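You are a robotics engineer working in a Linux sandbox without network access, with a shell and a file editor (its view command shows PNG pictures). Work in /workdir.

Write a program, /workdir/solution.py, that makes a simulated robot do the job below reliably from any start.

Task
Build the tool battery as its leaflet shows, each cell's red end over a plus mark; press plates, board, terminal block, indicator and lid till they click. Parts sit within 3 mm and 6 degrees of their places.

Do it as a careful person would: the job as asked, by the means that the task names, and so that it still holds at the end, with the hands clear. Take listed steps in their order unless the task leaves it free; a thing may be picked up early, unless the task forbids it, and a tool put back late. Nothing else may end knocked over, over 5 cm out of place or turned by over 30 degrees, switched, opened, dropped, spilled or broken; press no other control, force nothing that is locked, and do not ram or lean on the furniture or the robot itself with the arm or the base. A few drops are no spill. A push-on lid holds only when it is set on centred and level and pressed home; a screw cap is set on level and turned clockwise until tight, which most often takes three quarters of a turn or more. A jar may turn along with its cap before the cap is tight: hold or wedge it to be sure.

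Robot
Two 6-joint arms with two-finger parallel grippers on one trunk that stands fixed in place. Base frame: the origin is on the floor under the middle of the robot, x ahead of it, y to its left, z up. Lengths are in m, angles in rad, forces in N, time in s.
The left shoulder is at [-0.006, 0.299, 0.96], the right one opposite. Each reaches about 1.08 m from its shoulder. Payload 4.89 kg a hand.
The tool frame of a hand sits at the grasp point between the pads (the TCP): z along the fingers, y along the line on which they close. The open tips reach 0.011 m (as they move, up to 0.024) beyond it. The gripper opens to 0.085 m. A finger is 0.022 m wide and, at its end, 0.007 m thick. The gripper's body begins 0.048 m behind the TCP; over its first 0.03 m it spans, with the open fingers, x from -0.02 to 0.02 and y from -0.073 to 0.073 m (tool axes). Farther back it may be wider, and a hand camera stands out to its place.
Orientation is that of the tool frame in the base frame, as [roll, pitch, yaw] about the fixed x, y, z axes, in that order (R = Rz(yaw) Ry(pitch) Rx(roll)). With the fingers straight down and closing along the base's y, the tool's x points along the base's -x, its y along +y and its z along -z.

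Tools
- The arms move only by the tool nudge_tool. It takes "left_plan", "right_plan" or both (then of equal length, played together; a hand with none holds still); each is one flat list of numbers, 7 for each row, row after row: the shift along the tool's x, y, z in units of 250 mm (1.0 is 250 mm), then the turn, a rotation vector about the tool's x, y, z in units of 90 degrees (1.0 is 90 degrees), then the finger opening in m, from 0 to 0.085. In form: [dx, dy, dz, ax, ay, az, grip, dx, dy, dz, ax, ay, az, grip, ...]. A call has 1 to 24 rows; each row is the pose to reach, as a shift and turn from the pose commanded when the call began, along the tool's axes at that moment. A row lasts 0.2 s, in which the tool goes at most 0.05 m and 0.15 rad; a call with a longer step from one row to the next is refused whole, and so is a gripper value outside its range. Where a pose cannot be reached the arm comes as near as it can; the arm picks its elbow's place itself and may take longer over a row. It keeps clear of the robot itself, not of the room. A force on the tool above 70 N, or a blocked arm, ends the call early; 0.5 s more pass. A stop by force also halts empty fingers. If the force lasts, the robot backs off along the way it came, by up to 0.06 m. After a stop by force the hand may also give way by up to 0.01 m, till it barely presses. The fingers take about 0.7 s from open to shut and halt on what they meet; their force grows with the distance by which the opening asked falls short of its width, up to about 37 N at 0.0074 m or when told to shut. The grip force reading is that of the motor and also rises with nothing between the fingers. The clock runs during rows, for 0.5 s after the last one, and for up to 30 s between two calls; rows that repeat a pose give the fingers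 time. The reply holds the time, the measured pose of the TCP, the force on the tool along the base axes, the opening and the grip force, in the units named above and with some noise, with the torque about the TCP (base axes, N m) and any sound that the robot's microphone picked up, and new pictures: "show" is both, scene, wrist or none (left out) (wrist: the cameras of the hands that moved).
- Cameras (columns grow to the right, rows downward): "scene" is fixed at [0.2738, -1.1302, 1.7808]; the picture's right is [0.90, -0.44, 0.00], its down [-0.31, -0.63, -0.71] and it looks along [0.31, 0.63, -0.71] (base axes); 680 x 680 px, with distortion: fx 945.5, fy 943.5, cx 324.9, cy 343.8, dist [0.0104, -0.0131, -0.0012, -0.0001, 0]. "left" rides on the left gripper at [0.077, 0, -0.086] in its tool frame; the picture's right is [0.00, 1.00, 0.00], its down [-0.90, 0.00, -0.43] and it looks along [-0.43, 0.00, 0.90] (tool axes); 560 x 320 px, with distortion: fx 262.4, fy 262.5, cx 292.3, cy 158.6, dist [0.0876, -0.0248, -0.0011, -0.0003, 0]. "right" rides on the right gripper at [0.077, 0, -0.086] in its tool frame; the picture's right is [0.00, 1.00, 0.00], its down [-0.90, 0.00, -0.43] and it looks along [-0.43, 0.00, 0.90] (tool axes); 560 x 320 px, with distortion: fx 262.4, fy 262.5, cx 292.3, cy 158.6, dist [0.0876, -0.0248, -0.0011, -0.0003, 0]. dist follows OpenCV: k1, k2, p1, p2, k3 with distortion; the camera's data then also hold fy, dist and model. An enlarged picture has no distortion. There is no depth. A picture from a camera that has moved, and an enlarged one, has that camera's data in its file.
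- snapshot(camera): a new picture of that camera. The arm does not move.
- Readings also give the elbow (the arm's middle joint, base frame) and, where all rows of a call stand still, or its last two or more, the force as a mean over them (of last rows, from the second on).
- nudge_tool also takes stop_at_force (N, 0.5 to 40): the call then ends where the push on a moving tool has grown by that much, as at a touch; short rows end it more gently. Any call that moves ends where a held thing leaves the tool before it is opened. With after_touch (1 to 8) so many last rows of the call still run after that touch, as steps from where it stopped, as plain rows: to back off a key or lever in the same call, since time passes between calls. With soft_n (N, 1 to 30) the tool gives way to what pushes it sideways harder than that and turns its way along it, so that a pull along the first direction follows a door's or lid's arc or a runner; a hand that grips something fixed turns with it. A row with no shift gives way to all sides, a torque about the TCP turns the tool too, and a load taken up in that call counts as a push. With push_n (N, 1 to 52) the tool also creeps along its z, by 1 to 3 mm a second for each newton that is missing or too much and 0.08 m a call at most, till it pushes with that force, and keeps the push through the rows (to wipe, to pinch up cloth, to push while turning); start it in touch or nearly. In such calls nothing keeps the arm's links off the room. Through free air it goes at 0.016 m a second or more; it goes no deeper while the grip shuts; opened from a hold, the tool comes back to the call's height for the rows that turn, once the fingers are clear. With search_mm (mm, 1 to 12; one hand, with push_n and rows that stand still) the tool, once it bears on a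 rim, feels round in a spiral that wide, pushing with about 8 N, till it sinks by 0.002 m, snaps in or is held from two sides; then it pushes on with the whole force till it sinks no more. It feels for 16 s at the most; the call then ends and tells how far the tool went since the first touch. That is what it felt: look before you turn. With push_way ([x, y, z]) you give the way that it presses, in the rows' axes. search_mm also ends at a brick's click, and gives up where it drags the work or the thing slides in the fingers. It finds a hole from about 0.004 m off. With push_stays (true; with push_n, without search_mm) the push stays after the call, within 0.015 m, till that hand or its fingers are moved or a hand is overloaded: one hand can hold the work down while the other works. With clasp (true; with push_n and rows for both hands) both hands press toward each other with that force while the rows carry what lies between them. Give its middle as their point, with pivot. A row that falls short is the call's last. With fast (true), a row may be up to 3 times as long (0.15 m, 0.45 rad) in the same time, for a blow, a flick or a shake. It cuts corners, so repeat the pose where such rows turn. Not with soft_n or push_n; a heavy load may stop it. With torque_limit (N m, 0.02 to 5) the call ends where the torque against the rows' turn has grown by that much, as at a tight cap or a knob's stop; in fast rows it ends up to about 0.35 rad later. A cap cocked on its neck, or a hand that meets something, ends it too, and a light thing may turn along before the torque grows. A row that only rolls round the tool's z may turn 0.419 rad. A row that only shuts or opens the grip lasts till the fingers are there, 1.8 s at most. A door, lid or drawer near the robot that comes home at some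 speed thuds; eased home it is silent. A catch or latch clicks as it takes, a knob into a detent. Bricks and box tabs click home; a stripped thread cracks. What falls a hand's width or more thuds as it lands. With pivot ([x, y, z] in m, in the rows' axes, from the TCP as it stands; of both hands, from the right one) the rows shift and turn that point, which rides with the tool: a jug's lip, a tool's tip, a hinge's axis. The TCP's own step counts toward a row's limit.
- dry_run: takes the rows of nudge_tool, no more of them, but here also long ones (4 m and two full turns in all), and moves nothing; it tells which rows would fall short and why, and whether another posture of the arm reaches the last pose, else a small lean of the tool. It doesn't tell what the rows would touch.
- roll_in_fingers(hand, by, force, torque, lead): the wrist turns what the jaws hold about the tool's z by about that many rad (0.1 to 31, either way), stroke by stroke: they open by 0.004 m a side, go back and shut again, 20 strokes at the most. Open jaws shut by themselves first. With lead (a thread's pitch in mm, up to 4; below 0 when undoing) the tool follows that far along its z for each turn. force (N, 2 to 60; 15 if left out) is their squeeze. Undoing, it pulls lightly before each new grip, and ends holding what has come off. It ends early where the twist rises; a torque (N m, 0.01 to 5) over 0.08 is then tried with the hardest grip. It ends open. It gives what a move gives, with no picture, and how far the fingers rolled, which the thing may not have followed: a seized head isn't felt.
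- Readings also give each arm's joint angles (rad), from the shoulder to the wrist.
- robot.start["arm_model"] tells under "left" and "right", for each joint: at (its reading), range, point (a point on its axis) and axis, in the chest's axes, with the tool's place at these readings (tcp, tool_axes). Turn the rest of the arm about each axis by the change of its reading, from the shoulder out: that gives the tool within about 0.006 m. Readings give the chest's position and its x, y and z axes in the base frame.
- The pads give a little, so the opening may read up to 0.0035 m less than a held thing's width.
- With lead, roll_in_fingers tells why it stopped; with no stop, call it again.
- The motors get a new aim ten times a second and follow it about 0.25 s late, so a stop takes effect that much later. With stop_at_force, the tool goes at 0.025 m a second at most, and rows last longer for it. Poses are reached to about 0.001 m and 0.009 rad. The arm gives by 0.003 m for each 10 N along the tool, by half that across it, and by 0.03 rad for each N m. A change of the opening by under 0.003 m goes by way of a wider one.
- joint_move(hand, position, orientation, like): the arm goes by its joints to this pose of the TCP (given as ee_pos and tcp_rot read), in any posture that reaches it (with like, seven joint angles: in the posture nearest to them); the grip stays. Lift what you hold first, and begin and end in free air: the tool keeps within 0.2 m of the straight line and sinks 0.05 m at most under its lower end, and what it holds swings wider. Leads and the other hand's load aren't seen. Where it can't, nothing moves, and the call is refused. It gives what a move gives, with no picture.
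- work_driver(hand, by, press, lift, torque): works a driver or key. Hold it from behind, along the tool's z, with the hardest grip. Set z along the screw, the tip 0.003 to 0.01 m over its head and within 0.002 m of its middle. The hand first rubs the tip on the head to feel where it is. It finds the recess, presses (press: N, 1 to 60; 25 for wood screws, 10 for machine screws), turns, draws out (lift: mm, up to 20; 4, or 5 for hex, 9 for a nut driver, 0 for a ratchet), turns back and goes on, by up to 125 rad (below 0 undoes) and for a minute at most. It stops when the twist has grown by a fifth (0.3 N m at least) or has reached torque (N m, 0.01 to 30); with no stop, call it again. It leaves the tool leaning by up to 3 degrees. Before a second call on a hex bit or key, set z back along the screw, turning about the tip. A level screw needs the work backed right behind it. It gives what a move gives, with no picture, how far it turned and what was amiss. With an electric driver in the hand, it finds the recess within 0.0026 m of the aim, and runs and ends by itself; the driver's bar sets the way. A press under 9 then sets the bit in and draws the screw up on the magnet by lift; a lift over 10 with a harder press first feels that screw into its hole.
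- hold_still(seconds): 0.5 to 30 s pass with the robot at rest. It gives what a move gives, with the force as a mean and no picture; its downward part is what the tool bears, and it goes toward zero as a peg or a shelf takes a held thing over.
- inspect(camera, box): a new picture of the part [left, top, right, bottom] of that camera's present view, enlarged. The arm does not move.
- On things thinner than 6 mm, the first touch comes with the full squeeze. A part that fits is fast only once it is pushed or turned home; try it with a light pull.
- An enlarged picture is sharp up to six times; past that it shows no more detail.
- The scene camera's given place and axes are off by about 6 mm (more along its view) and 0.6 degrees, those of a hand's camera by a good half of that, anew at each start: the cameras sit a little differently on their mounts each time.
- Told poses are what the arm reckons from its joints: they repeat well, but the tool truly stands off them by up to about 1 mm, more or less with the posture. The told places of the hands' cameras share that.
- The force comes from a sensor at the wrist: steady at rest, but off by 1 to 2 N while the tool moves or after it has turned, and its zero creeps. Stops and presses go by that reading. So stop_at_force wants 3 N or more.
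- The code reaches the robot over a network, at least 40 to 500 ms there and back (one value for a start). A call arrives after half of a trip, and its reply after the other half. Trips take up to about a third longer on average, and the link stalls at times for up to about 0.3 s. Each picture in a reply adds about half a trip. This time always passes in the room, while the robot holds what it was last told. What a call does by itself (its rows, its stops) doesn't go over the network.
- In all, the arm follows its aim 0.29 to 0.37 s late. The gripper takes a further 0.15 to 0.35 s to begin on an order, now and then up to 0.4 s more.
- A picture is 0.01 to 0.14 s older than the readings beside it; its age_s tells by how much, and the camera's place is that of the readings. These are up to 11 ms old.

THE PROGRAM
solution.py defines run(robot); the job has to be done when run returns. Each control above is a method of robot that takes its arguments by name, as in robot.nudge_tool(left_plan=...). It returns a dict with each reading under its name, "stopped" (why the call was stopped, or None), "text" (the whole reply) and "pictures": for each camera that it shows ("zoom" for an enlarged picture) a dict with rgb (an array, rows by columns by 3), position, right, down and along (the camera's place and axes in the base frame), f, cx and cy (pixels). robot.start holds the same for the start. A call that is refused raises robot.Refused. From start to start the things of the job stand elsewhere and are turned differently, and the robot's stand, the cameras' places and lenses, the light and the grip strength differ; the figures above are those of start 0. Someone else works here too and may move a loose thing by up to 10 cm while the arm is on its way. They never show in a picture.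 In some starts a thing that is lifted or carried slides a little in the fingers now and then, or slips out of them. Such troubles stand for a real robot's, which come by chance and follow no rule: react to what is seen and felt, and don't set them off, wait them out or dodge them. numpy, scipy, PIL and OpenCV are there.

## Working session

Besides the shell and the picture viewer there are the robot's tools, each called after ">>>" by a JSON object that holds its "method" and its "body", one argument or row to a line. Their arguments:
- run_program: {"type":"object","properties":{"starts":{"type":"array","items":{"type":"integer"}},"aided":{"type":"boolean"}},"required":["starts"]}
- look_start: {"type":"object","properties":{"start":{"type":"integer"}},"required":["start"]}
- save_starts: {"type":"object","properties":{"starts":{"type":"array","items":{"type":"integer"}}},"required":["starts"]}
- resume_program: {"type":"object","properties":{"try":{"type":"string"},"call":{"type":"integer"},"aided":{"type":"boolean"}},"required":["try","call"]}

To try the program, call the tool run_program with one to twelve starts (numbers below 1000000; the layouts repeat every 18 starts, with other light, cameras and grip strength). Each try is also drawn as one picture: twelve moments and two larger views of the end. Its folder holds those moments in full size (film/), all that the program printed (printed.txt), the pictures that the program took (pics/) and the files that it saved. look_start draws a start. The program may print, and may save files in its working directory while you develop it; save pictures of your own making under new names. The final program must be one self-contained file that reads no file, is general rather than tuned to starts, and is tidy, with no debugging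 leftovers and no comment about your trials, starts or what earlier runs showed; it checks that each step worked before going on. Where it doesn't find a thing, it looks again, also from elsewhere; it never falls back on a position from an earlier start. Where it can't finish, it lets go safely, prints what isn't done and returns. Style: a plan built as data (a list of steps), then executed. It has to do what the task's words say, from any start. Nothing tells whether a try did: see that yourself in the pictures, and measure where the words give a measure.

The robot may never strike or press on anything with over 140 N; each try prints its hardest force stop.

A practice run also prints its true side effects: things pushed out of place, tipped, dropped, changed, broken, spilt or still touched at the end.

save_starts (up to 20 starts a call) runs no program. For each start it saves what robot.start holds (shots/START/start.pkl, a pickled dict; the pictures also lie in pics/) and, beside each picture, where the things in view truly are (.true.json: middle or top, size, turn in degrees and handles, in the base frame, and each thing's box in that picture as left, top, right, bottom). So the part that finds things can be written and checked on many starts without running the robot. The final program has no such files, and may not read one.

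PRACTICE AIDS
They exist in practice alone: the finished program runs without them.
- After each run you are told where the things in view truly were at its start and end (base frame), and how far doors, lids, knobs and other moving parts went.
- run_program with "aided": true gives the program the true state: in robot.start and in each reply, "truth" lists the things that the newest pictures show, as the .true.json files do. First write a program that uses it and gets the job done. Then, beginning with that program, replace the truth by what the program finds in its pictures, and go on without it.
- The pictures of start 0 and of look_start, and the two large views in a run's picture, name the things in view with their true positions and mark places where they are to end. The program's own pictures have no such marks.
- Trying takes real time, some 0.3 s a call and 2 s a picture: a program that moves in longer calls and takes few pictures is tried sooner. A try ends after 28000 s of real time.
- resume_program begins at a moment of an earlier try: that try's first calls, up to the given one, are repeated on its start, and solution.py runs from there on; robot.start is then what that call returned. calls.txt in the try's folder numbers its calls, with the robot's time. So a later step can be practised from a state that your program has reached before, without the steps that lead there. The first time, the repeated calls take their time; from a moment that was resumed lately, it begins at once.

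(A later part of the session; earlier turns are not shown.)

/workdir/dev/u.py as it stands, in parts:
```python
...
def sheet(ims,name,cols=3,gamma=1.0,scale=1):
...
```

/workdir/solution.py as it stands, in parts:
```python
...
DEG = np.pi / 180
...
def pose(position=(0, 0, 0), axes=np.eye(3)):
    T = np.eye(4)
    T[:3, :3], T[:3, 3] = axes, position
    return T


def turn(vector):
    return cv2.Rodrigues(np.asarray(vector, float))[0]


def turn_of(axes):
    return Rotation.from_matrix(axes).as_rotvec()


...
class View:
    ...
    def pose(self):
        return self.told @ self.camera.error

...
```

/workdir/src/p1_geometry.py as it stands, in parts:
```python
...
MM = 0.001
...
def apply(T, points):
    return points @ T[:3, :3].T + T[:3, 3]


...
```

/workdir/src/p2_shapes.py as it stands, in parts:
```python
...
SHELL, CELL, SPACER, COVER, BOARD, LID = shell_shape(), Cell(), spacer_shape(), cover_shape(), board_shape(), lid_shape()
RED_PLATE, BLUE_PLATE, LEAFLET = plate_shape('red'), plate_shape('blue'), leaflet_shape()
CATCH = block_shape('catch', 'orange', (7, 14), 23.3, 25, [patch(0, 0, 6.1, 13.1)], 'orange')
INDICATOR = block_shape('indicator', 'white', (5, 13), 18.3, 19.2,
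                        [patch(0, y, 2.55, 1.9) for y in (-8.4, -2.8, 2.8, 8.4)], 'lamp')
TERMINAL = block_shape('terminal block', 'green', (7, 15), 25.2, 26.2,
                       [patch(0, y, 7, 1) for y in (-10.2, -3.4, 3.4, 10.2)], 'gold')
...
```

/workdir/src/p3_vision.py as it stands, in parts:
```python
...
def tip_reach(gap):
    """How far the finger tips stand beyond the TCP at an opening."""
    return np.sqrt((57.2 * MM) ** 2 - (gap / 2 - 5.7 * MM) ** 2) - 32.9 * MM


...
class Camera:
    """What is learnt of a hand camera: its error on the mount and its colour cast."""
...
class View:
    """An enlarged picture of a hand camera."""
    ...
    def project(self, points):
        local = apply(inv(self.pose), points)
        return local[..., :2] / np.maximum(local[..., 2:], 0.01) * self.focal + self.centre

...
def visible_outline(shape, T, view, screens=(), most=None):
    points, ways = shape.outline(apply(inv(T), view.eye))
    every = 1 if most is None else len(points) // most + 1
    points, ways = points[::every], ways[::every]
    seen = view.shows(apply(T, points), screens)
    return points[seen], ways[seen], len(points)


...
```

```bash
cd /workdir && cat src/p4_arm.py src/p5_plan.py src/p6_job.py dev/debug.py dev/lib.py dev/u.py
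```

```text
# ---------------------------------------------------------------- the arms

class Trouble(Exception):
    """A step did not go as it should."""


HAND_POINTS = box_points(box_array([(-42, 42, -42, 42, -290, -78), (-72, -42, -26, 26, -135, -70),
                                    (58, 108, -22, 22, -128, -76)]), 14 * MM)


def hand_points(gap):
    return np.vstack([box_points(finger_boxes(gap), 6 * MM), HAND_POINTS])


class Arm:
    ROLL_LIMIT = 2.88

    def __init__(self, robot, side):
        self.robot, self.side, self.reply = robot, side, robot.start
        self.camera, self.lens = Camera(), robot.start['pictures'][side]
        self.opening = min(0.085, self.gap)
        model = robot.start['arm_model'][side]
        points, axes = np.array(model['point']), np.array(model['axis'])
        self.base = points[0] + robot.start['chest position']
        self.offset = (points[6] - points[0]) @ axes[1]
        self.length = sum(norm(np.cross(points[b] - points[a], axes[1])) for a, b in ((1, 3), (3, 4)))
        self.wrist = abs((points[6] - points[5]) @ axes[5])
        self.hand = abs((model['tcp'] - points[5]) @ axes[6])

    @property
    def pose(self):
        return pose(self.reply[f'{self.side}_ee_pos'],
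                    Rotation.from_euler('xyz', self.reply[f'{self.side}_tcp_rot']).as_matrix())

    @property
    def gap(self):
        return float(np.clip(self.reply[f'{self.side}_finger_gap'], 0, 0.085))

    @property
    def force(self):
        return np.array(self.reply[f'{self.side}_ft_force'])

    def wrist_of(self, position, pointing):
        """The axis of the wrist's middle joint, and the end of the forearm from the shoulder."""
        centre = position - self.hand * pointing - self.base
        heading = np.arctan2(centre[1], centre[0]) - np.arcsin(self.offset / max(norm(centre[:2]), 0.2))
        sideways = np.array([-np.sin(heading), np.cos(heading), 0])
        axis = unit(np.cross(pointing, sideways))
        return axis, centre - self.wrist * axis - self.offset * sideways

    def roll(self, T):
        axis = self.wrist_of(T[:3, 3], T[:3, 2])[0]
        return np.arctan2(np.cross(T[:3, 0], axis) @ T[:3, 2], -axis @ T[:3, 0])

    def spare(self, T):
        """How much farther the arm could stretch."""
        return self.length - norm(self.wrist_of(T[:3, 3], T[:3, 2])[1])

    def reaches(self, T, spare=3 * MM):
        forearm = self.base + self.wrist_of(T[:3, 3], T[:3, 2])[1]
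        return self.spare(T) > spare and abs(self.roll(T)) < self.ROLL_LIMIT and forearm[2] > BENCH + 0.115

    def inward(self, point):
        return unit((self.base - point) * [1, 1, 0])

    def drawn_in(self, T, spare=5 * MM):
        """T, shifted toward the shoulder as far as it takes to reach it."""
        while self.spare(T) < spare:
            T = moved(T, self.inward(T[:3, 3]) * MM)
        return T

    def with_roll(self, position, pointing, roll):
        x = -turn(pointing * roll) @ self.wrist_of(position, pointing)[0]
        return pose(position, np.column_stack([x, np.cross(pointing, x), pointing]))

    def between(self, A, B, step):
        """The rows' poses on the straight way from A to B, with the wrist turned within its range."""
        first, last, distance = self.roll(A), self.roll(B), norm(B[:3, 3] - A[:3, 3])
        count = int(max(distance / step, (abs(last - first) + angle(A[:3, 2], B[:3, 2])) / 0.135)) + 1
        while True:
            poses = [self.with_roll(A[:3, 3] * (1 - k) + B[:3, 3] * k, unit(A[:3, 2] * (1 - k) + B[:3, 2] * k),
                                    first * (1 - k) + last * k) for k in np.linspace(0, 1, count + 1)]
            if all(norm(turn_of(P[:3, :3].T @ Q[:3, :3])) < 0.138 for P, Q in zip(poses, poses[1:])):
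                return poses[1:]
            count += 1

    def move(self, *goals, opening=None, step=0.04, rest=2, **options):
        """Goes through the poses; gives why it stopped short, or None."""
        self.opening = self.opening if opening is None else float(np.clip(opening, 0, 0.085))
        poses = [P for A, B in zip((self.pose, *goals), goals) for P in self.between(A, B, step)]
        poses += [goals[-1] if goals else self.pose] * rest
        while poses:
            back = inv(self.pose)
            rows = [[*(D[:3, 3] / 0.25), *(turn_of(D[:3, :3]) / (90 * DEG)), self.opening]
                    for D in (back @ P for P in poses[:22])]
            poses = poses[22:]
            self.reply = self.robot.nudge_tool(**{f'{self.side}_plan': np.ravel(rows).tolist()}, **options)
            if self.reply['stopped']:
                return self.reply['stopped']
            if poses:
                poses = self.between(self.pose, poses[0], max(1.2 * step, 8 * MM)) + poses[1:]
        return None

    def go(self, *goals, **options):
        stopped = self.move(*goals, **options)
        if stopped:
            raise Trouble(f'the {self.side} arm stopped: {stopped}')

    def settle(self, T):
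        """Takes out what is left between the tool and T."""
        for _ in range(3):
            left = inv(self.pose) @ T
            if norm(left[:3, 3]) < 0.18 * MM and norm(turn_of(left[:3, :3])) < 0.0022:
                return
            self.go(T)

    def set_fingers(self, opening):
        self.move(opening=opening, rest=3)

    def look(self, points):
        """An enlarged picture that holds the points."""
        lens, (rows, columns) = self.lens, self.lens['rgb'].shape[:2]
        local = apply(inv(self.pose @ Camera.MOUNT @ self.camera.error), points)
        slopes = np.clip(local[:, :2] / np.maximum(local[:, 2:], 0.02), -1.1, 1.1)
        spread = (slopes ** 2).sum(1, keepdims=True)
        k1, k2 = lens.get('dist', (0, 0))[:2]
        pixels = slopes * (1 + k1 * spread + k2 * spread ** 2) * lens['f'] + [lens['cx'], lens['cy']]
        low = np.clip(pixels.min(0) - 12, 0, [columns - 90, rows - 60])
        high = np.clip(pixels.max(0) + 12, low + [60, 60], [columns, rows])
        reply = self.robot.inspect(camera=self.side, box=[int(v) for v in (*low, *high)])
        return View(reply['pictures']['zoom'], self.camera, self.pose, self.gap)

    def viewpoint(self, point, distance, yaw=0, slope=86 * DEG):
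        """A tool pose from which the camera sees a point clear of the fingers, as steeply as is in reach."""
        level = turn(Z * yaw) @ np.diag([-1.0, 1, -1])
        sight = level @ Camera.MOUNT[:3, :3] @ unit([0, -0.22, 1])
        back = level[:, 0] * np.cos(slope) + Z * np.sin(slope)
        for lean in np.arange(0, 1.5, 0.06):
            away = unit(back + lean * self.inward(point))
            axes = turn(swing(sight, -away)) @ level
            T = pose(point + away * distance - axes @ Camera.MOUNT[:3, 3], axes)
            if self.spare(T) > 12 * MM:
                break
        roll = np.clip(self.roll(T), -self.ROLL_LIMIT, self.ROLL_LIMIT)
        return self.drawn_in(self.with_roll(T[:3, 3], T[:3, 2], roll))


# ---------------------------------------------------------------- the plan

@dataclass(frozen=True, eq=False)
class Step:
    """One part to set in. Heights are measured up from its seat."""
    name: str
    shape: Shape
    base: Shape           # the part that it is lined up with
    seat: np.ndarray      # its pose on that part
    entry: float          # where it first meets what guides it
    release: float = 0    # where the fingers have to let go, for want of room
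    presses: tuple = ()   # where to press it till it clicks


def cell_steps(layer, height, entry, release):
    """Five cells; the plus marks lie at the red plate in the first, third and fifth trough."""
    return [Step(f'{layer} cell {slot + 3}', CELL, SHELL, at(22 * slot, 0, height, 90 if slot % 2 else -90), entry, release)
            for slot in range(-2, 3)]


PLAN = [
    Step('red plate', RED_PLATE, SHELL, at(0, -35.1, 3.5), 19 * MM, presses=((0, 0, 39),)),
    Step('blue plate', BLUE_PLATE, SHELL, at(0, 35.1, 3.5, 180), 19 * MM, presses=((0, 0, 39),)),
    *cell_steps('lower', 12.6, 39 * MM, 13.5 * MM),
    Step('spacer', SPACER, SHELL, at(0, 0, 17), 26 * MM),
    *cell_steps('upper', 33.2, 18.5 * MM, 12 * MM),
    Step('cover', COVER, SHELL, at(0, 0, 37), 6 * MM),
    Step('board', BOARD, COVER, at(-7, 0, 8), 9.5 * MM, presses=((-2, 0, 15),)),
    Step('catch', CATCH, COVER, at(45, 0, 8), 9.5 * MM),
    Step('indicator', INDICATOR, BOARD, at(-26, 0, 2), 5 * MM, presses=((0, 0, 19),)),
    Step('terminal block', TERMINAL, BOARD, at(22, 0, 2), 5 * MM, presses=((0, 0, 26),)),
    Step('lid', LID, SHELL, at(0, 0, 22), 23.5 * MM, presses=((-9, 0, 43),)),
]


@dataclass(frozen=True, eq=False)
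class Grip:
    """A way to hold a part: the point between the finger tips, and the axis and width that they span."""
    tips: np.ndarray
    across: np.ndarray
    width: float
    cost: float = 0


def grip(x, y, z, across, width, cost=0):
    return Grip(np.array([x, y, z]) * MM, across, width * MM, cost)


def block_grips(shape, height):
    return [grip(0, 0, z, axis, shape.size @ axis / MM, cost + (z - height) / 4)
            for axis, cost in ((X, 0), (Y, 0.6)) for z in (height, height + 3)]


PLATE_GRIPS = [grip(x, 0, 24, Y, 4, abs(x) / 10) for x in (0, -12, 12, -24, 24)]
GRIPS = {
    RED_PLATE: PLATE_GRIPS,
    BLUE_PLATE: PLATE_GRIPS,
    CELL: [grip(x, 0, -3, Y, 18, abs(x) / 4) for x in (0, -12, 12)],
    SPACER: [grip(0, 0, 8.8, X, 25)],
    COVER: [grip(x, 0, 9.6, Y, 52, abs(x) / 8) for x in (0, -18, 15)],
    BOARD: [grip(-2, 0, 5, Y, 22)],
    CATCH: block_grips(CATCH, 11),
    INDICATOR: block_grips(INDICATOR, 7),
    TERMINAL: block_grips(TERMINAL, 12),
    LID: [grip(1, 0, 44.6, Y, 50)],
}


# ---------------------------------------------------------------- the job

@dataclass(eq=False)
class Part:
    shape: Shape
    pose: np.ndarray
    built: bool = False

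    @property
    def middle(self):
        return apply(self.pose, self.shape.middle)

    @property
    def corners(self):
        return apply(self.pose, self.shape.corners)

    @property
    def bulk(self):
        return LEAFLET_BULK if self.shape is LEAFLET else self.shape.solids


@dataclass(eq=False)
class Hold:
    """The tool's pose on a part, the width held, and which way round the part goes onto its seat."""
    tool: np.ndarray
    width: float
    way: np.ndarray
    cost: float


STOCK = {LEAFLET: 1, SHELL: 1, LID: 1, COVER: 1, RED_PLATE: 1, BLUE_PLATE: 1, SPACER: 1, BOARD: 1,
         CELL: 10, CATCH: 1, TERMINAL: 1, INDICATOR: 1}
SURVEY = [(0.68, -0.58), (0.68, -0.28), (0.68, 0.02), (0.93, 0.02), (0.93, -0.28), (0.93, -0.58)]
TRAVEL = BENCH + 0.125


def rest_of(shape):
    height = {RED_PLATE: STAND_HEIGHT, BLUE_PLATE: STAND_HEIGHT, CELL: RACK_HEIGHT}.get(shape, 0)
    return LEAFLET_REST if shape is LEAFLET else pose(Z * height)


class Job:
    def __init__(self, robot):
        self.arm, self.helper = Arm(robot, 'right'), Arm(robot, 'left')
        self.parts, self.bench = [], BENCH

    def part(self, shape):
        return next(part for part in self.parts if part.shape is shape)

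    def screens(self, but=None):
        screens = [(part.pose, part.bulk) for part in self.parts
                   if part is not but and (but is None or norm(part.middle - but.middle) < 0.2)]
        if but and but.shape in (RED_PLATE, BLUE_PLATE) and not but.built:
            screens.append((but.pose, STAND_BULK))
        return screens

    def travel(self, T, opening=None):
        arm = self.arm
        above = [arm.drawn_in(moved(P, Z * (TRAVEL - P[2, 3]))) for P in (arm.pose, T) if P[2, 3] < TRAVEL - 5 * MM]
        arm.go(*above, T, opening=opening)

    def find(self, shape, views):
        rest = moved(rest_of(shape), Z * self.bench)
        wanted = STOCK[shape] - sum(part.shape is shape for part in self.parts)
        screens, found = self.screens(), []
        size = min(np.sort(shape.size)[1] / 2.2, shape.radius / 3)
        for spot in likely_spots(shape.key, size, apply(rest, shape.middle)[2], views, screens)[:wanted + 8]:
            found.append(find_at(shape, rest, spot, views, screens))
            if wanted == 1 and found[-1][0] > 0.64:
                break
        for score, T in sorted(found, key=lambda item: -item[0]):
            part = Part(shape, T)
            if wanted and score > 0.47 and all(norm(part.middle - other.middle) > 0.014 for other in self.parts):
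                self.parts.append(part)
                wanted -= 1

    def survey(self):
        arm, views = self.arm, []
        self.helper.go(moved(self.helper.pose, self.helper.base + [0.39, 0, 0.14] - self.helper.pose[:3, 3]), rest=0)
        for x, y in SURVEY:
            point = np.array([x, y, BENCH])
            self.travel(arm.viewpoint(point, 0.42))
            views.append(arm.look(apply(arm.pose @ Camera.MOUNT, np.array([[-0.64, -0.54, 1], [0.64, 0.17, 1]]))))
        arm.camera.balance(views)
        self.find(SHELL, views)
        shell, close = self.part(SHELL), []
        for yaw, slope, distance in ((-110, 80, 0.22), (-70, 60, 0.24), (0, 55, 0.22), (80, 65, 0.24), (130, 80, 0.3)):
            self.travel(arm.viewpoint(shell.middle, distance, yaw * DEG, slope * DEG))
            close.append(arm.look(shell.corners))
        shell.pose, misfit = calibrate(arm.camera, close, shell.pose)
        shell.pose = moved(shell.pose, spin=swing(shell.pose[:3, 2], Z), about=shell.middle)
        self.bench = shell.pose[2, 3]
        note('calib', misfit, arm.camera.error, shell.pose)
        for shape in STOCK:
            if shape is not SHELL:
                self.find(shape, views)
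        note('found', len(self.parts))

    def clearance(self, T, points, but=None):
        points = apply(T, points)
        near = [part for part in self.parts
                if part is not but and (part.shape is LEAFLET or norm(part.middle - T[:3, 3]) < 0.13 + part.shape.radius)]
        return min([box_distance(apply(inv(part.pose), points), part.bulk) for part in near], default=1)

    def plan_hold(self, step, part):
        arm, holds = self.arm, []
        seat = moved(self.part(step.base).pose @ step.seat, Z * step.release)
        for g, side, lean in product(GRIPS[part.shape], (1, -1), span(16, 4) * DEG):
            y = side * g.across
            z = turn(y * lean) @ -Z
            tool = pose(g.tips + Z * 11 * MM * abs(np.sin(lean)) - z * tip_reach(g.width), np.column_stack([np.cross(y, z), y, z]))
            for way in [np.eye(4), at(0, 0, 0, 180)][:1 + part.shape.two_way]:
                pick, place = part.pose @ tool, seat @ way @ tool
                if all(arm.reaches(T) for T in (pick, moved(pick, Z * 12 * MM), place, moved(place, Z * (step.entry + 4 * MM)))):
                    cost = g.cost + abs(lean) / (3 * DEG) + 0.1 * abs(arm.roll(pick)) + 0.15 * abs(arm.roll(place))
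                    holds.append(Hold(tool, g.width, way, cost))
        for hold in sorted(holds, key=lambda hold: hold.cost):
            if (self.clearance(part.pose @ hold.tool, hand_points(hold.width + 10 * MM), part) > 2 * MM
                    and self.clearance(seat @ hold.way @ hold.tool, hand_points(hold.width + 3 * MM), part) > 0.3 * MM):
                return hold
        raise Trouble('no hold')

    def overlook(self, part, axes, opening):
        T = self.arm.drawn_in(pose(part.middle - axes @ [0.012, 0, 0.115], axes), 8 * MM)
        self.travel(T, opening)
        return self.arm.look(part.corners)

    def shift_build(self, part, T):
        change = T @ inv(part.pose)
        for other in self.parts:
            if other.built:
                other.pose = change @ other.pose

    def take(self, step):
        arm = self.arm
        part = min((part for part in self.parts if part.shape is step.shape and not part.built), key=lambda part: -part.pose[1, 3])
        hold = self.plan_hold(step, part)
        view = self.overlook(part, (part.pose @ hold.tool)[:3, :3], hold.width + 10 * MM)
        score, T = track(part.shape, part.pose, [view], 6 * MM, 6 * DEG, screens=self.screens(part))
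        note('pre', score, inv(part.pose) @ T, view=view, items=[(part.shape, T)])
        if score < 0.5:
            raise Trouble('moved')
        part.pose = T
        tool = part.pose @ hold.tool
        depth = part.corners[:, 2].max() - (tool[2, 3] - tip_reach(hold.width))
        arm.go(arm.drawn_in(moved(tool, Z * (depth + 4 * MM)), 2 * MM))
        arm.go(tool, step=5 * MM, stop_at_force=7)
        note('at', inv(tool) @ arm.pose)
        arm.settle(tool)
        arm.set_fingers(0)
        note('gap', arm.gap * 1e3, arm.reply['right_grip_force'], arm.force, inv(tool) @ arm.pose)
        return part, hold

    def fit(self, step):
        arm, base = self.arm, self.part(step.base)
        part, hold = self.take(step)
        tool = base.pose @ step.seat @ hold.way @ hold.tool
        low = part.corners[:, 2].min() - arm.pose[2, 3]
        top = max(p.corners[:, 2].max() for p in self.parts if p.built)
        height = max(top, self.bench + 0.053) + 0.012 - low
        hover = moved(tool, Z * (top + 0.012 - low - tool[2, 3]))
        if part.shape in (SPACER, COVER, LID):
            hover = moved(hover, hover[:3, 1] * 0.085 * np.sign(hover[:3, 1] @ arm.inward(hover[:3, 3])) + Z * (height - hover[2, 3]))
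        start = arm.pose
        arm.go(moved(start, Z * 12 * MM), step=6 * MM, rest=0)
        arm.go(*(arm.drawn_in(moved(T, Z * (height - T[2, 3]))) for T in (start, hover)), hover)
        part.pose = arm.pose @ inv(hold.tool)
        view = arm.look(np.vstack([part.corners, base.corners]))
        fixed = refine(part.shape, part.pose, [view], np.array([3 * MM, MM, 0, 0, 0, DEG]), axes=arm.pose @ at(0, 0, 20))
        free = refine(part.shape, fixed, [view], np.array([3 * MM, MM, 3 * MM, 0, 5 * DEG, DEG]), axes=arm.pose @ at(0, 0, 20))
        note('hand fixed', merit(part.shape, fixed, [view])[0], inv(part.pose) @ fixed, 'free', merit(part.shape, free, [view])[0], inv(part.pose) @ free)
        part.pose = fixed
        score, T = track(base.shape, base.pose, [view], 3 * MM, 2 * DEG, screens=self.screens(base))
        note('base', score, inv(base.pose) @ T, view=view, items=[(part.shape, fixed), (base.shape, T)])
        if part.shape not in (SPACER, COVER, LID):
            self.shift_build(base, T)
        held = inv(part.pose) @ arm.pose
        seat = base.pose @ step.seat @ hold.way
        tool = seat @ held
        above = moved(tool, Z * (step.entry + 3 * MM))
        arm.go(arm.drawn_in(moved(tool, Z * (hover[2, 3] - tool[2, 3]))), above, step=0.02)
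        arm.settle(above)
        zero = arm.force
        stopped = arm.move(moved(tool, Z * step.release), step=2 * MM, stop_at_force=6)
        note('in', stopped, inv(seat) @ arm.pose @ inv(held), arm.force - zero, extra(arm))
        if step.presses:
            for force in (10, 20, 30):
                arm.move(rest=5, push_n=force)
                note('push', inv(seat) @ arm.pose @ inv(held), arm.force - zero, extra(arm))
                if 'click' in arm.reply['text']:
                    break
            arm.move(moved(arm.pose, Z * 0.3 * MM * (arm.force - zero)[2]))
            note('eased', inv(seat) @ arm.pose @ inv(held), arm.force - zero, extra(arm))
        arm.set_fingers(hold.width + 3.5 * MM)
        note('open', arm.gap * 1e3, arm.force - zero, extra(arm))
        arm.go(moved(arm.pose, Z * 0.03), step=0.015, rest=0)
        part.pose, part.built = seat, True
        shell = self.part(SHELL)
        view = self.overlook(Part(SHELL, moved(shell.pose, Z * (top - self.bench - 0.02))), arm.pose[:3, :3], 0.07)
        score, T = track(SHELL, shell.pose, [view], 3 * MM, 2 * DEG, screens=self.screens(shell))
        note('shell', score, inv(shell.pose) @ T)
        self.shift_build(shell, T)
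        score, T = track(part.shape, part.pose, [view], 3 * MM, 2 * DEG, screens=self.screens(part))
        note('post', score, inv(part.pose) @ T, view=view, items=[(part.shape, T)])
        part.pose = T


def run(robot):
    job = Job(robot)
    job.survey()
    job.part(SHELL).built = True
    for step in PLAN:
        note('==', step.name, job.arm.reply['time'])
        job.fit(step)


import pickle as _pk, time as _time
_n = [0]
_log = open('log.txt', 'w')
_calls = [0]
def _fmt(v):
    if isinstance(v, np.ndarray) and v.shape == (4, 4):
        return '<%.1f %.1f %.1f|%.1f %.1f %.1f>' % (*(v[:3, 3] * 1e3), *(turn_of(v[:3, :3]) / DEG))
    if isinstance(v, np.ndarray): return '[' + ' '.join('%.2g' % x if abs(x) < 10 else '%.0f' % x for x in v.ravel().round(2)) + ']'
    if isinstance(v, (float, np.floating)): return '%.2f' % v
    return str(v)
def note(*a, view=None, items=()):
    tag = ''
    if view is not None:
        _n[0] += 1; tag = f' v{_n[0]}'
        d = {k: v for k, v in view.__dict__.items() if k not in ('maps', 'soft', 'camera', 'rgb')}
        _pk.dump((d, cv2.imencode('.png', view.rgb)[1], view.camera.error, view.camera.bench_colour, [(s.name, T) for s, T in items]), open(f'v{_n[0]}.pkl', 'wb'))
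    if a[0] == '==': tag += f' call{_calls[0]}'
    print(*map(_fmt, a), tag, file=_log, flush=True)
def extra(arm):
    return ' / '.join(l for l in arm.reply['text'].split('\n') if not l.startswith(('left_', 'right_', 'time', 'chest', 'right joints', 'left joints')))
class _Counted:
    def __init__(s, r): s._r = r; s.start = r.start; s.Refused = r.Refused
    def __getattr__(s, k):
        def f(**kw):
            r = getattr(s._r, k)(**kw); _calls[0] += 1
            return r
        return f
_run = run
def run(robot):
    t = _time.time()
    _run(_Counted(robot))
    print('real', round(_time.time() - t), 'cpu', round(_time.process_time()))
import glob,pickle,time,sys
exec(''.join(open(f).read() for f in sorted(glob.glob('/workdir/src/p*.py'))))
from u import sheet
def overlay(view,items,screens=(),g=.8):
    im=(255*(view.rgb/255.)**g).astype(np.uint8)
    for k,(sh,T) in enumerate(items):
        P=visible_outline(sh,T,view,screens)[0]
        if len(P):
            for u,v in np.round(view.project(apply(T,P))).astype(int): im[v,u]=[(255,255,0),(255,0,255),(0,255,255)][k%3]
    return im
def load5(s):
    V,tr=pickle.load(open(f'/workdir/runs/005_start{s}/views.pkl','rb'));cam=Camera()
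    S=[View(v['pic'],cam,v['T'],.085) for v in V if v['name']=='survey'];C=[View(v['pic'],cam,v['T'],.085) for v in V if v['name']=='shell']
    cam.balance(S);return cam,S,C,tr
def xyyaw(T): return f"({T[0,3]*1e3:.1f},{T[1,3]*1e3:.1f},{(T[2,3]-.74)*1e3:.1f},{np.arctan2(T[1,0],T[0,0])/DEG:.1f})"
import cv2,numpy as np,pickle
def sheet(ims,name,cols=3,gamma=1.0,scale=1):
    h=max(i.shape[0] for i in ims);w=max(i.shape[1] for i in ims)
    rows=(len(ims)+cols-1)//cols
    S=np.zeros((rows*h,cols*w,3),np.uint8)
    for k,i in enumerate(ims):
        if i.ndim==2:i=np.dstack([i]*3)
        S[k//cols*h:k//cols*h+i.shape[0],k%cols*w:k%cols*w+i.shape[1]]=i
    if gamma!=1:S=(255*(S/255.)**gamma).astype(np.uint8)
    if scale!=1:S=cv2.resize(S,None,fx=scale,fy=scale,interpolation=cv2.INTER_AREA if scale<1 else cv2.INTER_CUBIC)
    cv2.imwrite('/workdir/pics/'+name+'.png',S[...,::-1])
```

```bash
cd /workdir && cat runs/006_start3/log.txt | cut -c1-260 && ls runs/006_start3 && cat >> dev/lib.py <<'EOF'
SH={s.name:s for s in (SHELL,CELL,SPACER,COVER,BOARD,LID,RED_PLATE,BLUE_PLATE,LEAFLET,CATCH,INDICATOR,TERMINAL)}
def loadv(run,n):
    d,png,err,bc,items=pickle.load(open(glob.glob(f'/workdir/runs/{run}*/v{n}.pkl')[0],'rb'))
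    cam=Camera();cam.error=err;cam.bench_colour=bc
    v=View.__new__(View);v.__dict__.update(d);v.camera=cam;v.rgb=cv2.imdecode(png,1);v.maps={}
    v.soft=cv2.GaussianBlur(np.sqrt(v.rgb.astype(np.float32)+5),(0,0),.8)
    return v,[(SH[s],T) for s,T in items]
def big(view,items,screens=(),g=.8,s=2,fingers=False):
    im=cv2.resize((255*(view.rgb/255.)**g).astype(np.uint8),None,fx=s,fy=s,interpolation=cv2.INTER_CUBIC)
    def dot(px,c):
        for u,v in np.round((px+.5)*s-.5).astype(int):
            if 0<=u<im.shape[1] and 0<=v<im.shape[0]: im[v,u]=c
    for k,(sh,T) in enumerate(items):
        P=visible_outline(sh,T,view,screens)[0]
        if len(P): dot(view.project(apply(T,P)),[(255,255,0),(255,0,255),(0,255,255)][k%3])
    if fingers:
        for b in view.fingers:
            c=view.project(apply(view.tool,np.array(list(product(*b)))))
            for i in range(8):
                for j in (1,2,4):
                    if not i&j: cv2.line(im,tuple(np.round(c[i]*s).astype(int)),tuple(np.round(c[i|j]*s).astype(int)),(0,255,0),1)
    return im
EOF
cat > dev/sv.py <<'EOF'
from lib import *
run=sys.argv[1];ns=[int(a) for a in sys.argv[2].split(',')];s=float(sys.argv[3]) if len(sys.argv)>3 else 1
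sheet([big(*loadv(run,n),s=s,fingers='f' in sys.argv[4:]) for n in ns],'sv',2 if s>1 else 3)
EOF
cd dev && python3 sv.py 006_start3 2,5,8,11 1.5 f
```

```text
calib 0.20 <-1.1 -0.3 -2.4|-0.1 0.4 -0.2> <873.2 -302.6 741.3|-0.0 -0.0 -174.5> 
found 21 
== red plate 40.10  call23
pre 0.76 <0.6 -2.8 0.0|0.0 0.0 -0.5>  v1
at <-0.6 0.2 0.1|0.1 -0.3 -0.1> 
gap 4.10 33.70 [-0.4 -0.1 -0.3] <-0.7 -0.0 0.7|-0.0 -0.3 -0.1> 
hand fixed 0.71 <-0.3 0.4 -0.0|0.0 -0.0 0.6> free 0.71 <0.4 0.4 3.2|-0.0 -0.5 0.6> 
base 0.71 <0.1 0.0 0.0|-0.0 -0.0 -0.1>  v2
in stopped in row 7 (right hand): the force on the tool changed by as much as was asked; the commanded pose now lies on the row's line, as far along as the tool got <-0.7 -0.3 15.8|0.0 0.5 0.2> [-1.2 4.3 -5.2] stopped in row 7 (right hand): the force on the to
push <-0.8 -0.5 -0.0|0.1 0.5 0.2> [-5 3.9 5.9] heard: snap 
push <-0.9 -0.5 -0.1|0.0 0.6 0.2> [-5 5.2 15]  
push <-0.9 -0.4 -0.1|0.1 0.4 0.2> [-8.2 4.7 25]  
eased <-1.0 -0.4 -0.1|0.1 0.4 0.2> [-5.3 5.4 12]  
open 8.10 [-1.1 4.4 -4.5]  
shell 0.75 <-1.1 -0.1 0.0|-0.0 -0.0 -0.5> 
post 0.68 <0.1 -0.5 0.0|0.0 0.0 0.0>  v3
== blue plate 95.80  call47
pre 0.83 <0.1 -0.6 0.0|0.0 0.0 0.3>  v4
at <0.1 0.2 -0.4|0.1 -0.1 0.1> 
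gap 4.10 33.50 [-0.1 0 0] <-0.1 0.3 0.4|0.1 -0.1 -0.4> 
hand fixed 0.68 <0.8 -1.3 0.0|-0.0 -0.0 -0.0> free 0.67 <0.3 -1.4 2.1|-0.0 0.6 -0.1> 
base 0.62 <0.1 0.6 0.0|-0.0 -0.0 -0.0>  v5
in None <-0.3 0.0 0.8|-0.1 -0.1 0.3> [-1 4.6 -2.2]  
push <-0.0 0.2 -0.3|-0.1 -0.3 0.3> [-3.4 4.3 6] heard: snap 
push <0.0 0.1 -0.3|-0.2 -0.2 0.3> [-6.7 4.1 16]  
push <0.3 0.1 -0.3|-0.2 -0.3 0.4> [-9.8 3.9 26]  
eased <0.3 0.1 -0.3|-0.2 -0.3 0.4> [-5.7 4.2 11]  
open 8.10 [-1.1 4.6 -4.6]  
shell 0.68 <-0.3 -1.3 0.0|0.0 0.0 0.5> 
post 0.67 <-0.2 -0.3 0.0|0.0 0.0 -0.0>  v6
== lower cell 1 136.90  call71
pre 0.84 <0.6 0.1 0.0|0.0 0.0 -0.3>  v7
at <0.6 -0.3 -0.1|-0.2 0.0 -0.2> 
gap 18.10 37.80 [-0.2 0 -0.4] <-0.1 -0.9 0.9|0.2 -0.4 -0.2> 
hand fixed 0.63 <-0.4 0.0 0.0|0.0 -0.0 -0.1> free 0.63 <0.1 -0.1 3.6|-0.0 4.8 -0.1> 
base 0.61 <-0.0 0.0 0.0|-0.0 -0.0 -0.1>  v8
in None <-0.1 0.2 13.8|0.2 0.2 -0.0> [-0.8 4.5 -2.8]  
open 21.50 [-0.5 4.9 -3.4]  
shell 0.62 <0.3 0.0 0.0|0.0 0.0 0.0> 
post 0.59 <0.1 1.8 0.0|0.0 -0.0 -0.3>  v9
== lower cell 2 171.50  call91
pre 0.83 <0.3 1.0 0.0|0.0 0.0 -0.3>  v10
at <-0.4 0.1 -0.3|0.0 0.1 -0.0> 
gap 18.10 38.30 [0.1 -0.1 0.1] <1.1 0.1 0.4|0.0 0.1 -0.0> 
hand fixed 0.54 <0.6 1.0 0.0|0.0 0.0 -0.6> free 0.57 <-0.9 1.1 -0.6|-0.0 3.6 -0.9> 
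base 0.62 <-0.4 0.2 0.0|0.0 0.0 0.1>  v11
in None <-0.1 0.1 13.4|-0.1 0.1 0.1> [0.7 -3.4 4.5]  
open 21.80 [0.7 -3.6 4.6]  
shell 0.60 <0.2 -0.0 0.0|0.0 0.0 0.0> 
post 0.67 <-0.2 -0.3 0.0|-0.0 0.0 -0.0>  v12
== lower cell 3 207.20  call111
pre 0.83 <0.6 0.3 0.0|0.0 0.0 0.0>  v13
at <0.4 0.2 0.1|-0.0 0.1 0.0> 
gap 18.10 38.10 [0.2 0.1 0.3] <-0.3 -0.7 -0.3|-0.0 0.1 0.0> 
calls.txt
film
film.png
log.txt
pics
printed.txt
solution.py
v1.pkl
v10.pkl
v11.pkl
v12.pkl
v13.pkl
v2.pkl
v3.pkl
v4.pkl
v5.pkl
v6.pkl
v7.pkl
v8.pkl
v9.pkl
```

View /workdir/pics/sv.png

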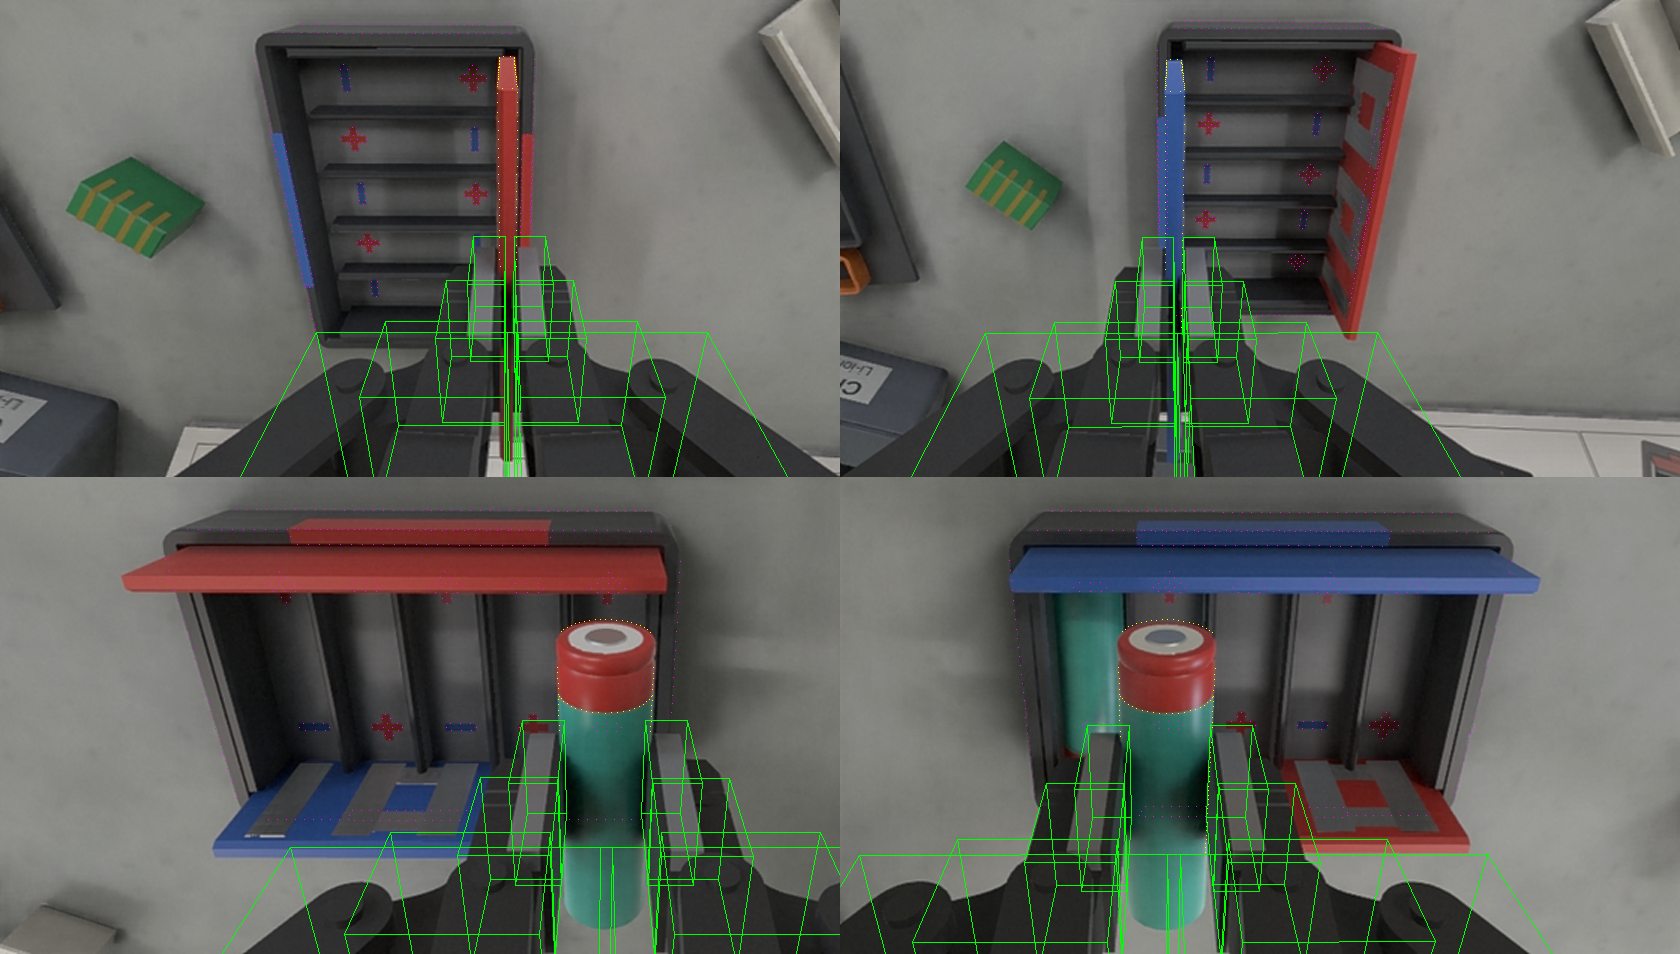

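```bash
cd /workdir/dev && cat > t5.py <<'EOF'
from lib import *
ims=[]
for n in (2,8,7,3):
    v,items=loadv('006_start3',n)
    gap=2*(v.fingers[1,1,0]+.8*MM)
    c=v.project(apply(v.tool,np.array([.011,gap/2+.003,.01])));s=6
    x0,y0=int(c[0])-45,int(c[1])-55
    x0=min(max(x0,0),470);y0=min(max(y0,0),208)
    im=cv2.resize((255*(v.rgb[y0:y0+110,x0:x0+90]/255.)**.7).astype(np.uint8),None,fx=s,fy=s,interpolation=cv2.INTER_CUBIC)
    for z in range(-20,27,2):
        for side in (1,-1):
          for y in (0,7):
            p=(v.project(apply(v.tool,np.array([.011,side*(gap/2+y*MM),z*MM])))-[x0,y0]+.5)*s
            cv2.circle(im,tuple(p.astype(int)),2,(255,255,0) if z%10 else (0,255,0),-1)
    print(n,gap,tip_reach(gap));ims.append(im)
sheet(ims,'sv',4,scale=.8)
EOF
python3 t5.py
```

```text
2 0.0041 0.024183425790679385
8 0.0181 0.02420181695883241
7 0.0285 0.02365738236516963
3 0.0707 0.016015411681800255
```

View /workdir/pics/sv.png

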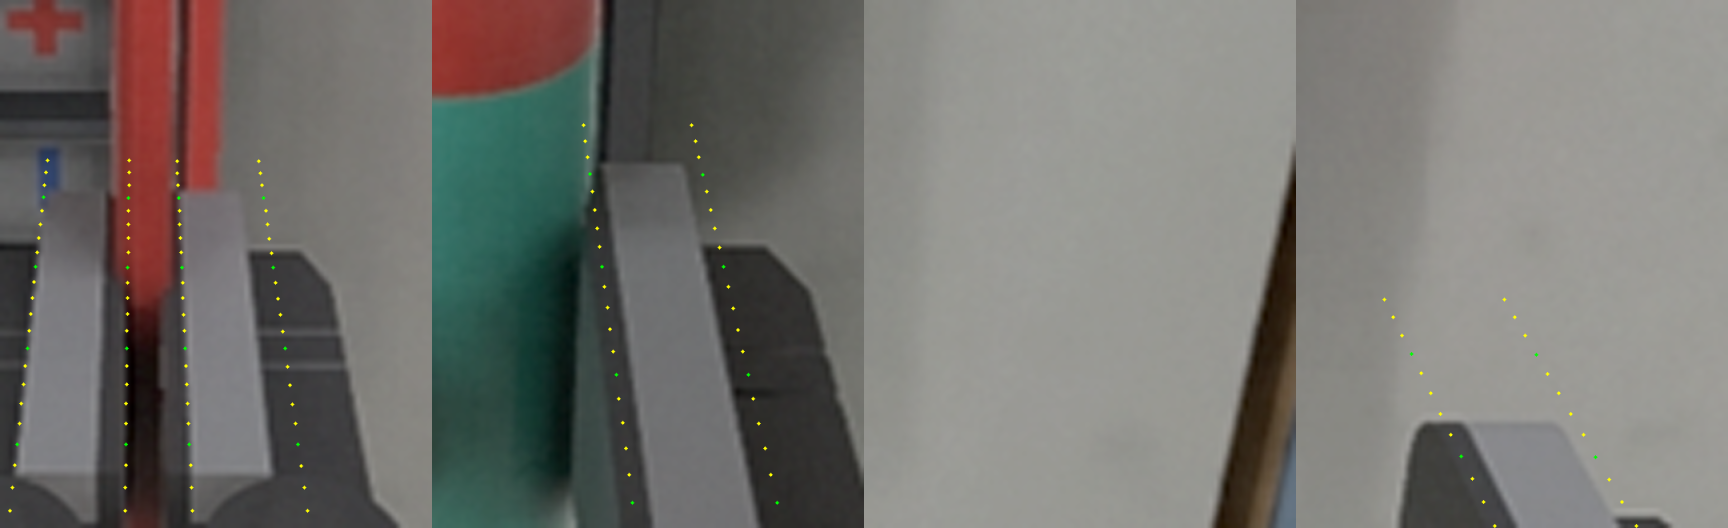

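```bash
cd /workdir && sed -n 24,50p runs/006_start3/calls.txt | cut -c1-200; tail -5 runs/006_start3/calls.txt | cut -c1-300
```

```text
24 60.5 s nudge_tool
25 60.6 s inspect
26 62.4 s nudge_tool
27 64.3 s nudge_tool
28 65.7 s nudge_tool
29 67.1 s nudge_tool
30 68.5 s nudge_tool
31 70.4 s nudge_tool
32 71.8 s nudge_tool
33 76.2 s nudge_tool
34 76.3 s inspect
35 78.1 s nudge_tool
36 79.5 s nudge_tool
37 80.8 s nudge_tool
38 82.2 s nudge_tool
39 84.2 s nudge_tool
40 86.0 s nudge_tool
41 87.7 s nudge_tool
42 89.5 s nudge_tool
43 90.9 s nudge_tool
44 92.7 s nudge_tool
45 94.0 s nudge_tool
46 95.8 s nudge_tool
47 96.0 s inspect
48 100.0 s nudge_tool
49 100.2 s inspect
50 101.9 s nudge_tool
117 218.8 s nudge_tool
118 220.2 s nudge_tool
119 221.9 s nudge_tool
120 223.3 s nudge_tool
121 226.6 s nudge_tool
```

```bash
cd /workdir && cat src/p1*.py > solution.py && cat >> solution.py <<'EOF'
def run(robot):
    f=open('log.txt','w')
    def P(r): return pose(r['right_ee_pos'],Rotation.from_euler('xyz',r['right_tcp_rot']).as_matrix())
    st={'C':P(robot.start)}
    def call(tag,d,n=1,rest=2,g=.085,rot=(0,0,0),**kw):
        d=np.array(d)*MM;rot=np.array(rot)*DEG
        rows=[[*(d*min(k+1,n)/n/.25),*(rot*min(k+1,n)/n/(90*DEG)),g] for k in range(n+rest)]
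        r=robot.nudge_tool(right_plan=np.ravel(rows).tolist(),**kw)
        st['C']=st['C']@pose(d,turn(rot));show(tag+str(d*1e3),r)
    def show(tag,r):
        E=inv(st['C'])@P(r)
        print('%-28s t%.1f'%(tag,r['time']),(E[:3,3]*1e3).round(2),(turn_of(E[:3,:3])/DEG).round(2),r['right_ft_force'],r['right_finger_gap'],(r['stopped'] or '')[:40],file=f)
    call('go',(380,0,200),14)
    for k in range(3): call('still',(0,0,0))
    for k in range(2): show('hold',robot.hold_still(seconds=1))
    for k in range(4): call('x',(.3,0,0))
    for k in range(4): call('y',(0,-.3,0))
    for k in range(2): call('grip',(0,0,0),g=[.02,.085][k])
    for k in range(3): call('x',(1,0,0))
    for k in range(3): call('x',(3,0,0))
    for k in range(4): call('z',(0,0,20*(-1)**k),4)
    for k in range(4): call('zg',(0,0,20*(-1)**k),10,stop_at_force=15)
    for k in range(4): call('y',(0,20*(-1)**k,0),4)
    for k in range(2): call('x',(20*(-1)**k,0,0),4)
    for k in range(2): call('rz',(0,0,0),4,rot=(0,0,20*(-1)**k))
    for k in range(2): show('hold',robot.hold_still(seconds=2))
EOF
```

```text
(no output)
```

>>> {"method": "run_program", "body": {
  "starts": [3]
}}

```text
start 3: the program ran to its end; ended at 71 s after 40 calls; force stops 0; side effects: none; picture: runs/007_start3/film.png
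truly, at the start (base frame, m): black pack shell middle [0.872, -0.301, 0.751], turned -175.0 degrees; teal cell middle [0.646, 0.096, 0.755], turned -84.0 degrees; teal cell middle [0.65, 0.061, 0.755], turned -84.0 degrees; teal cell middle [0.654, 0.025, 0.755], turned -84.0 degrees; teal cell middle [0.658, -0.011, 0.755], turned -84.0 degrees; teal cell middle [0.661, -0.047, 0.755], turned -84.0 degrees; teal cell middle [0.666, -0.405, 0.755], turned -101.0 degrees; teal cell middle [0.659, -0.441, 0.755], turned -101.0 degrees; teal cell middle [0.653, -0.476, 0.755], turned -101.0 degrees; teal cell middle [0.646, -0.512, 0.755], turned -101.0 degrees; teal cell middle [0.639, -0.547, 0.755], turned -101.0 degrees; ribbed cell spacer middle [0.783, -0.129, 0.748], turned -44.0 degrees; black cell cover middle [0.889, -0.498, 0.749], turned 9.0 degrees; orange release catch middle [0.703, -0.261, 0.752], turned -148.0 degrees; red contact plate middle [0.758, 0.041, 0.765], turned -74.0 degrees; blue contact plate middle [0.797, 0.052, 0.765], turned -74.0 degrees
truly, at the end (base frame, m): black pack shell middle [0.872, -0.301, 0.751], turned -175.0 degrees; teal cell middle [0.646, 0.096, 0.755], turned -84.0 degrees; teal cell middle [0.65, 0.061, 0.755], turned -84.0 degrees; teal cell middle [0.654, 0.025, 0.755], turned -84.0 degrees; teal cell middle [0.658, -0.011, 0.755], turned -84.0 degrees; teal cell middle [0.661, -0.047, 0.755], turned -84.0 degrees; teal cell middle [0.666, -0.405, 0.755], turned -101.0 degrees; teal cell middle [0.659, -0.441, 0.755], turned -101.0 degrees; teal cell middle [0.653, -0.476, 0.755], turned -101.0 degrees; teal cell middle [0.646, -0.512, 0.755], turned -101.0 degrees; teal cell middle [0.639, -0.547, 0.755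], turned -101.0 degrees; ribbed cell spacer middle [0.783, -0.129, 0.748], turned -44.0 degrees; black cell cover middle [0.889, -0.498, 0.749], turned 9.0 degrees; orange release catch middle [0.703, -0.261, 0.752], turned -148.0 degrees; red contact plate middle [0.758, 0.041, 0.765], turned -74.0 degrees; blue contact plate middle [0.797, 0.052, 0.765], turned -74.0 degrees
```

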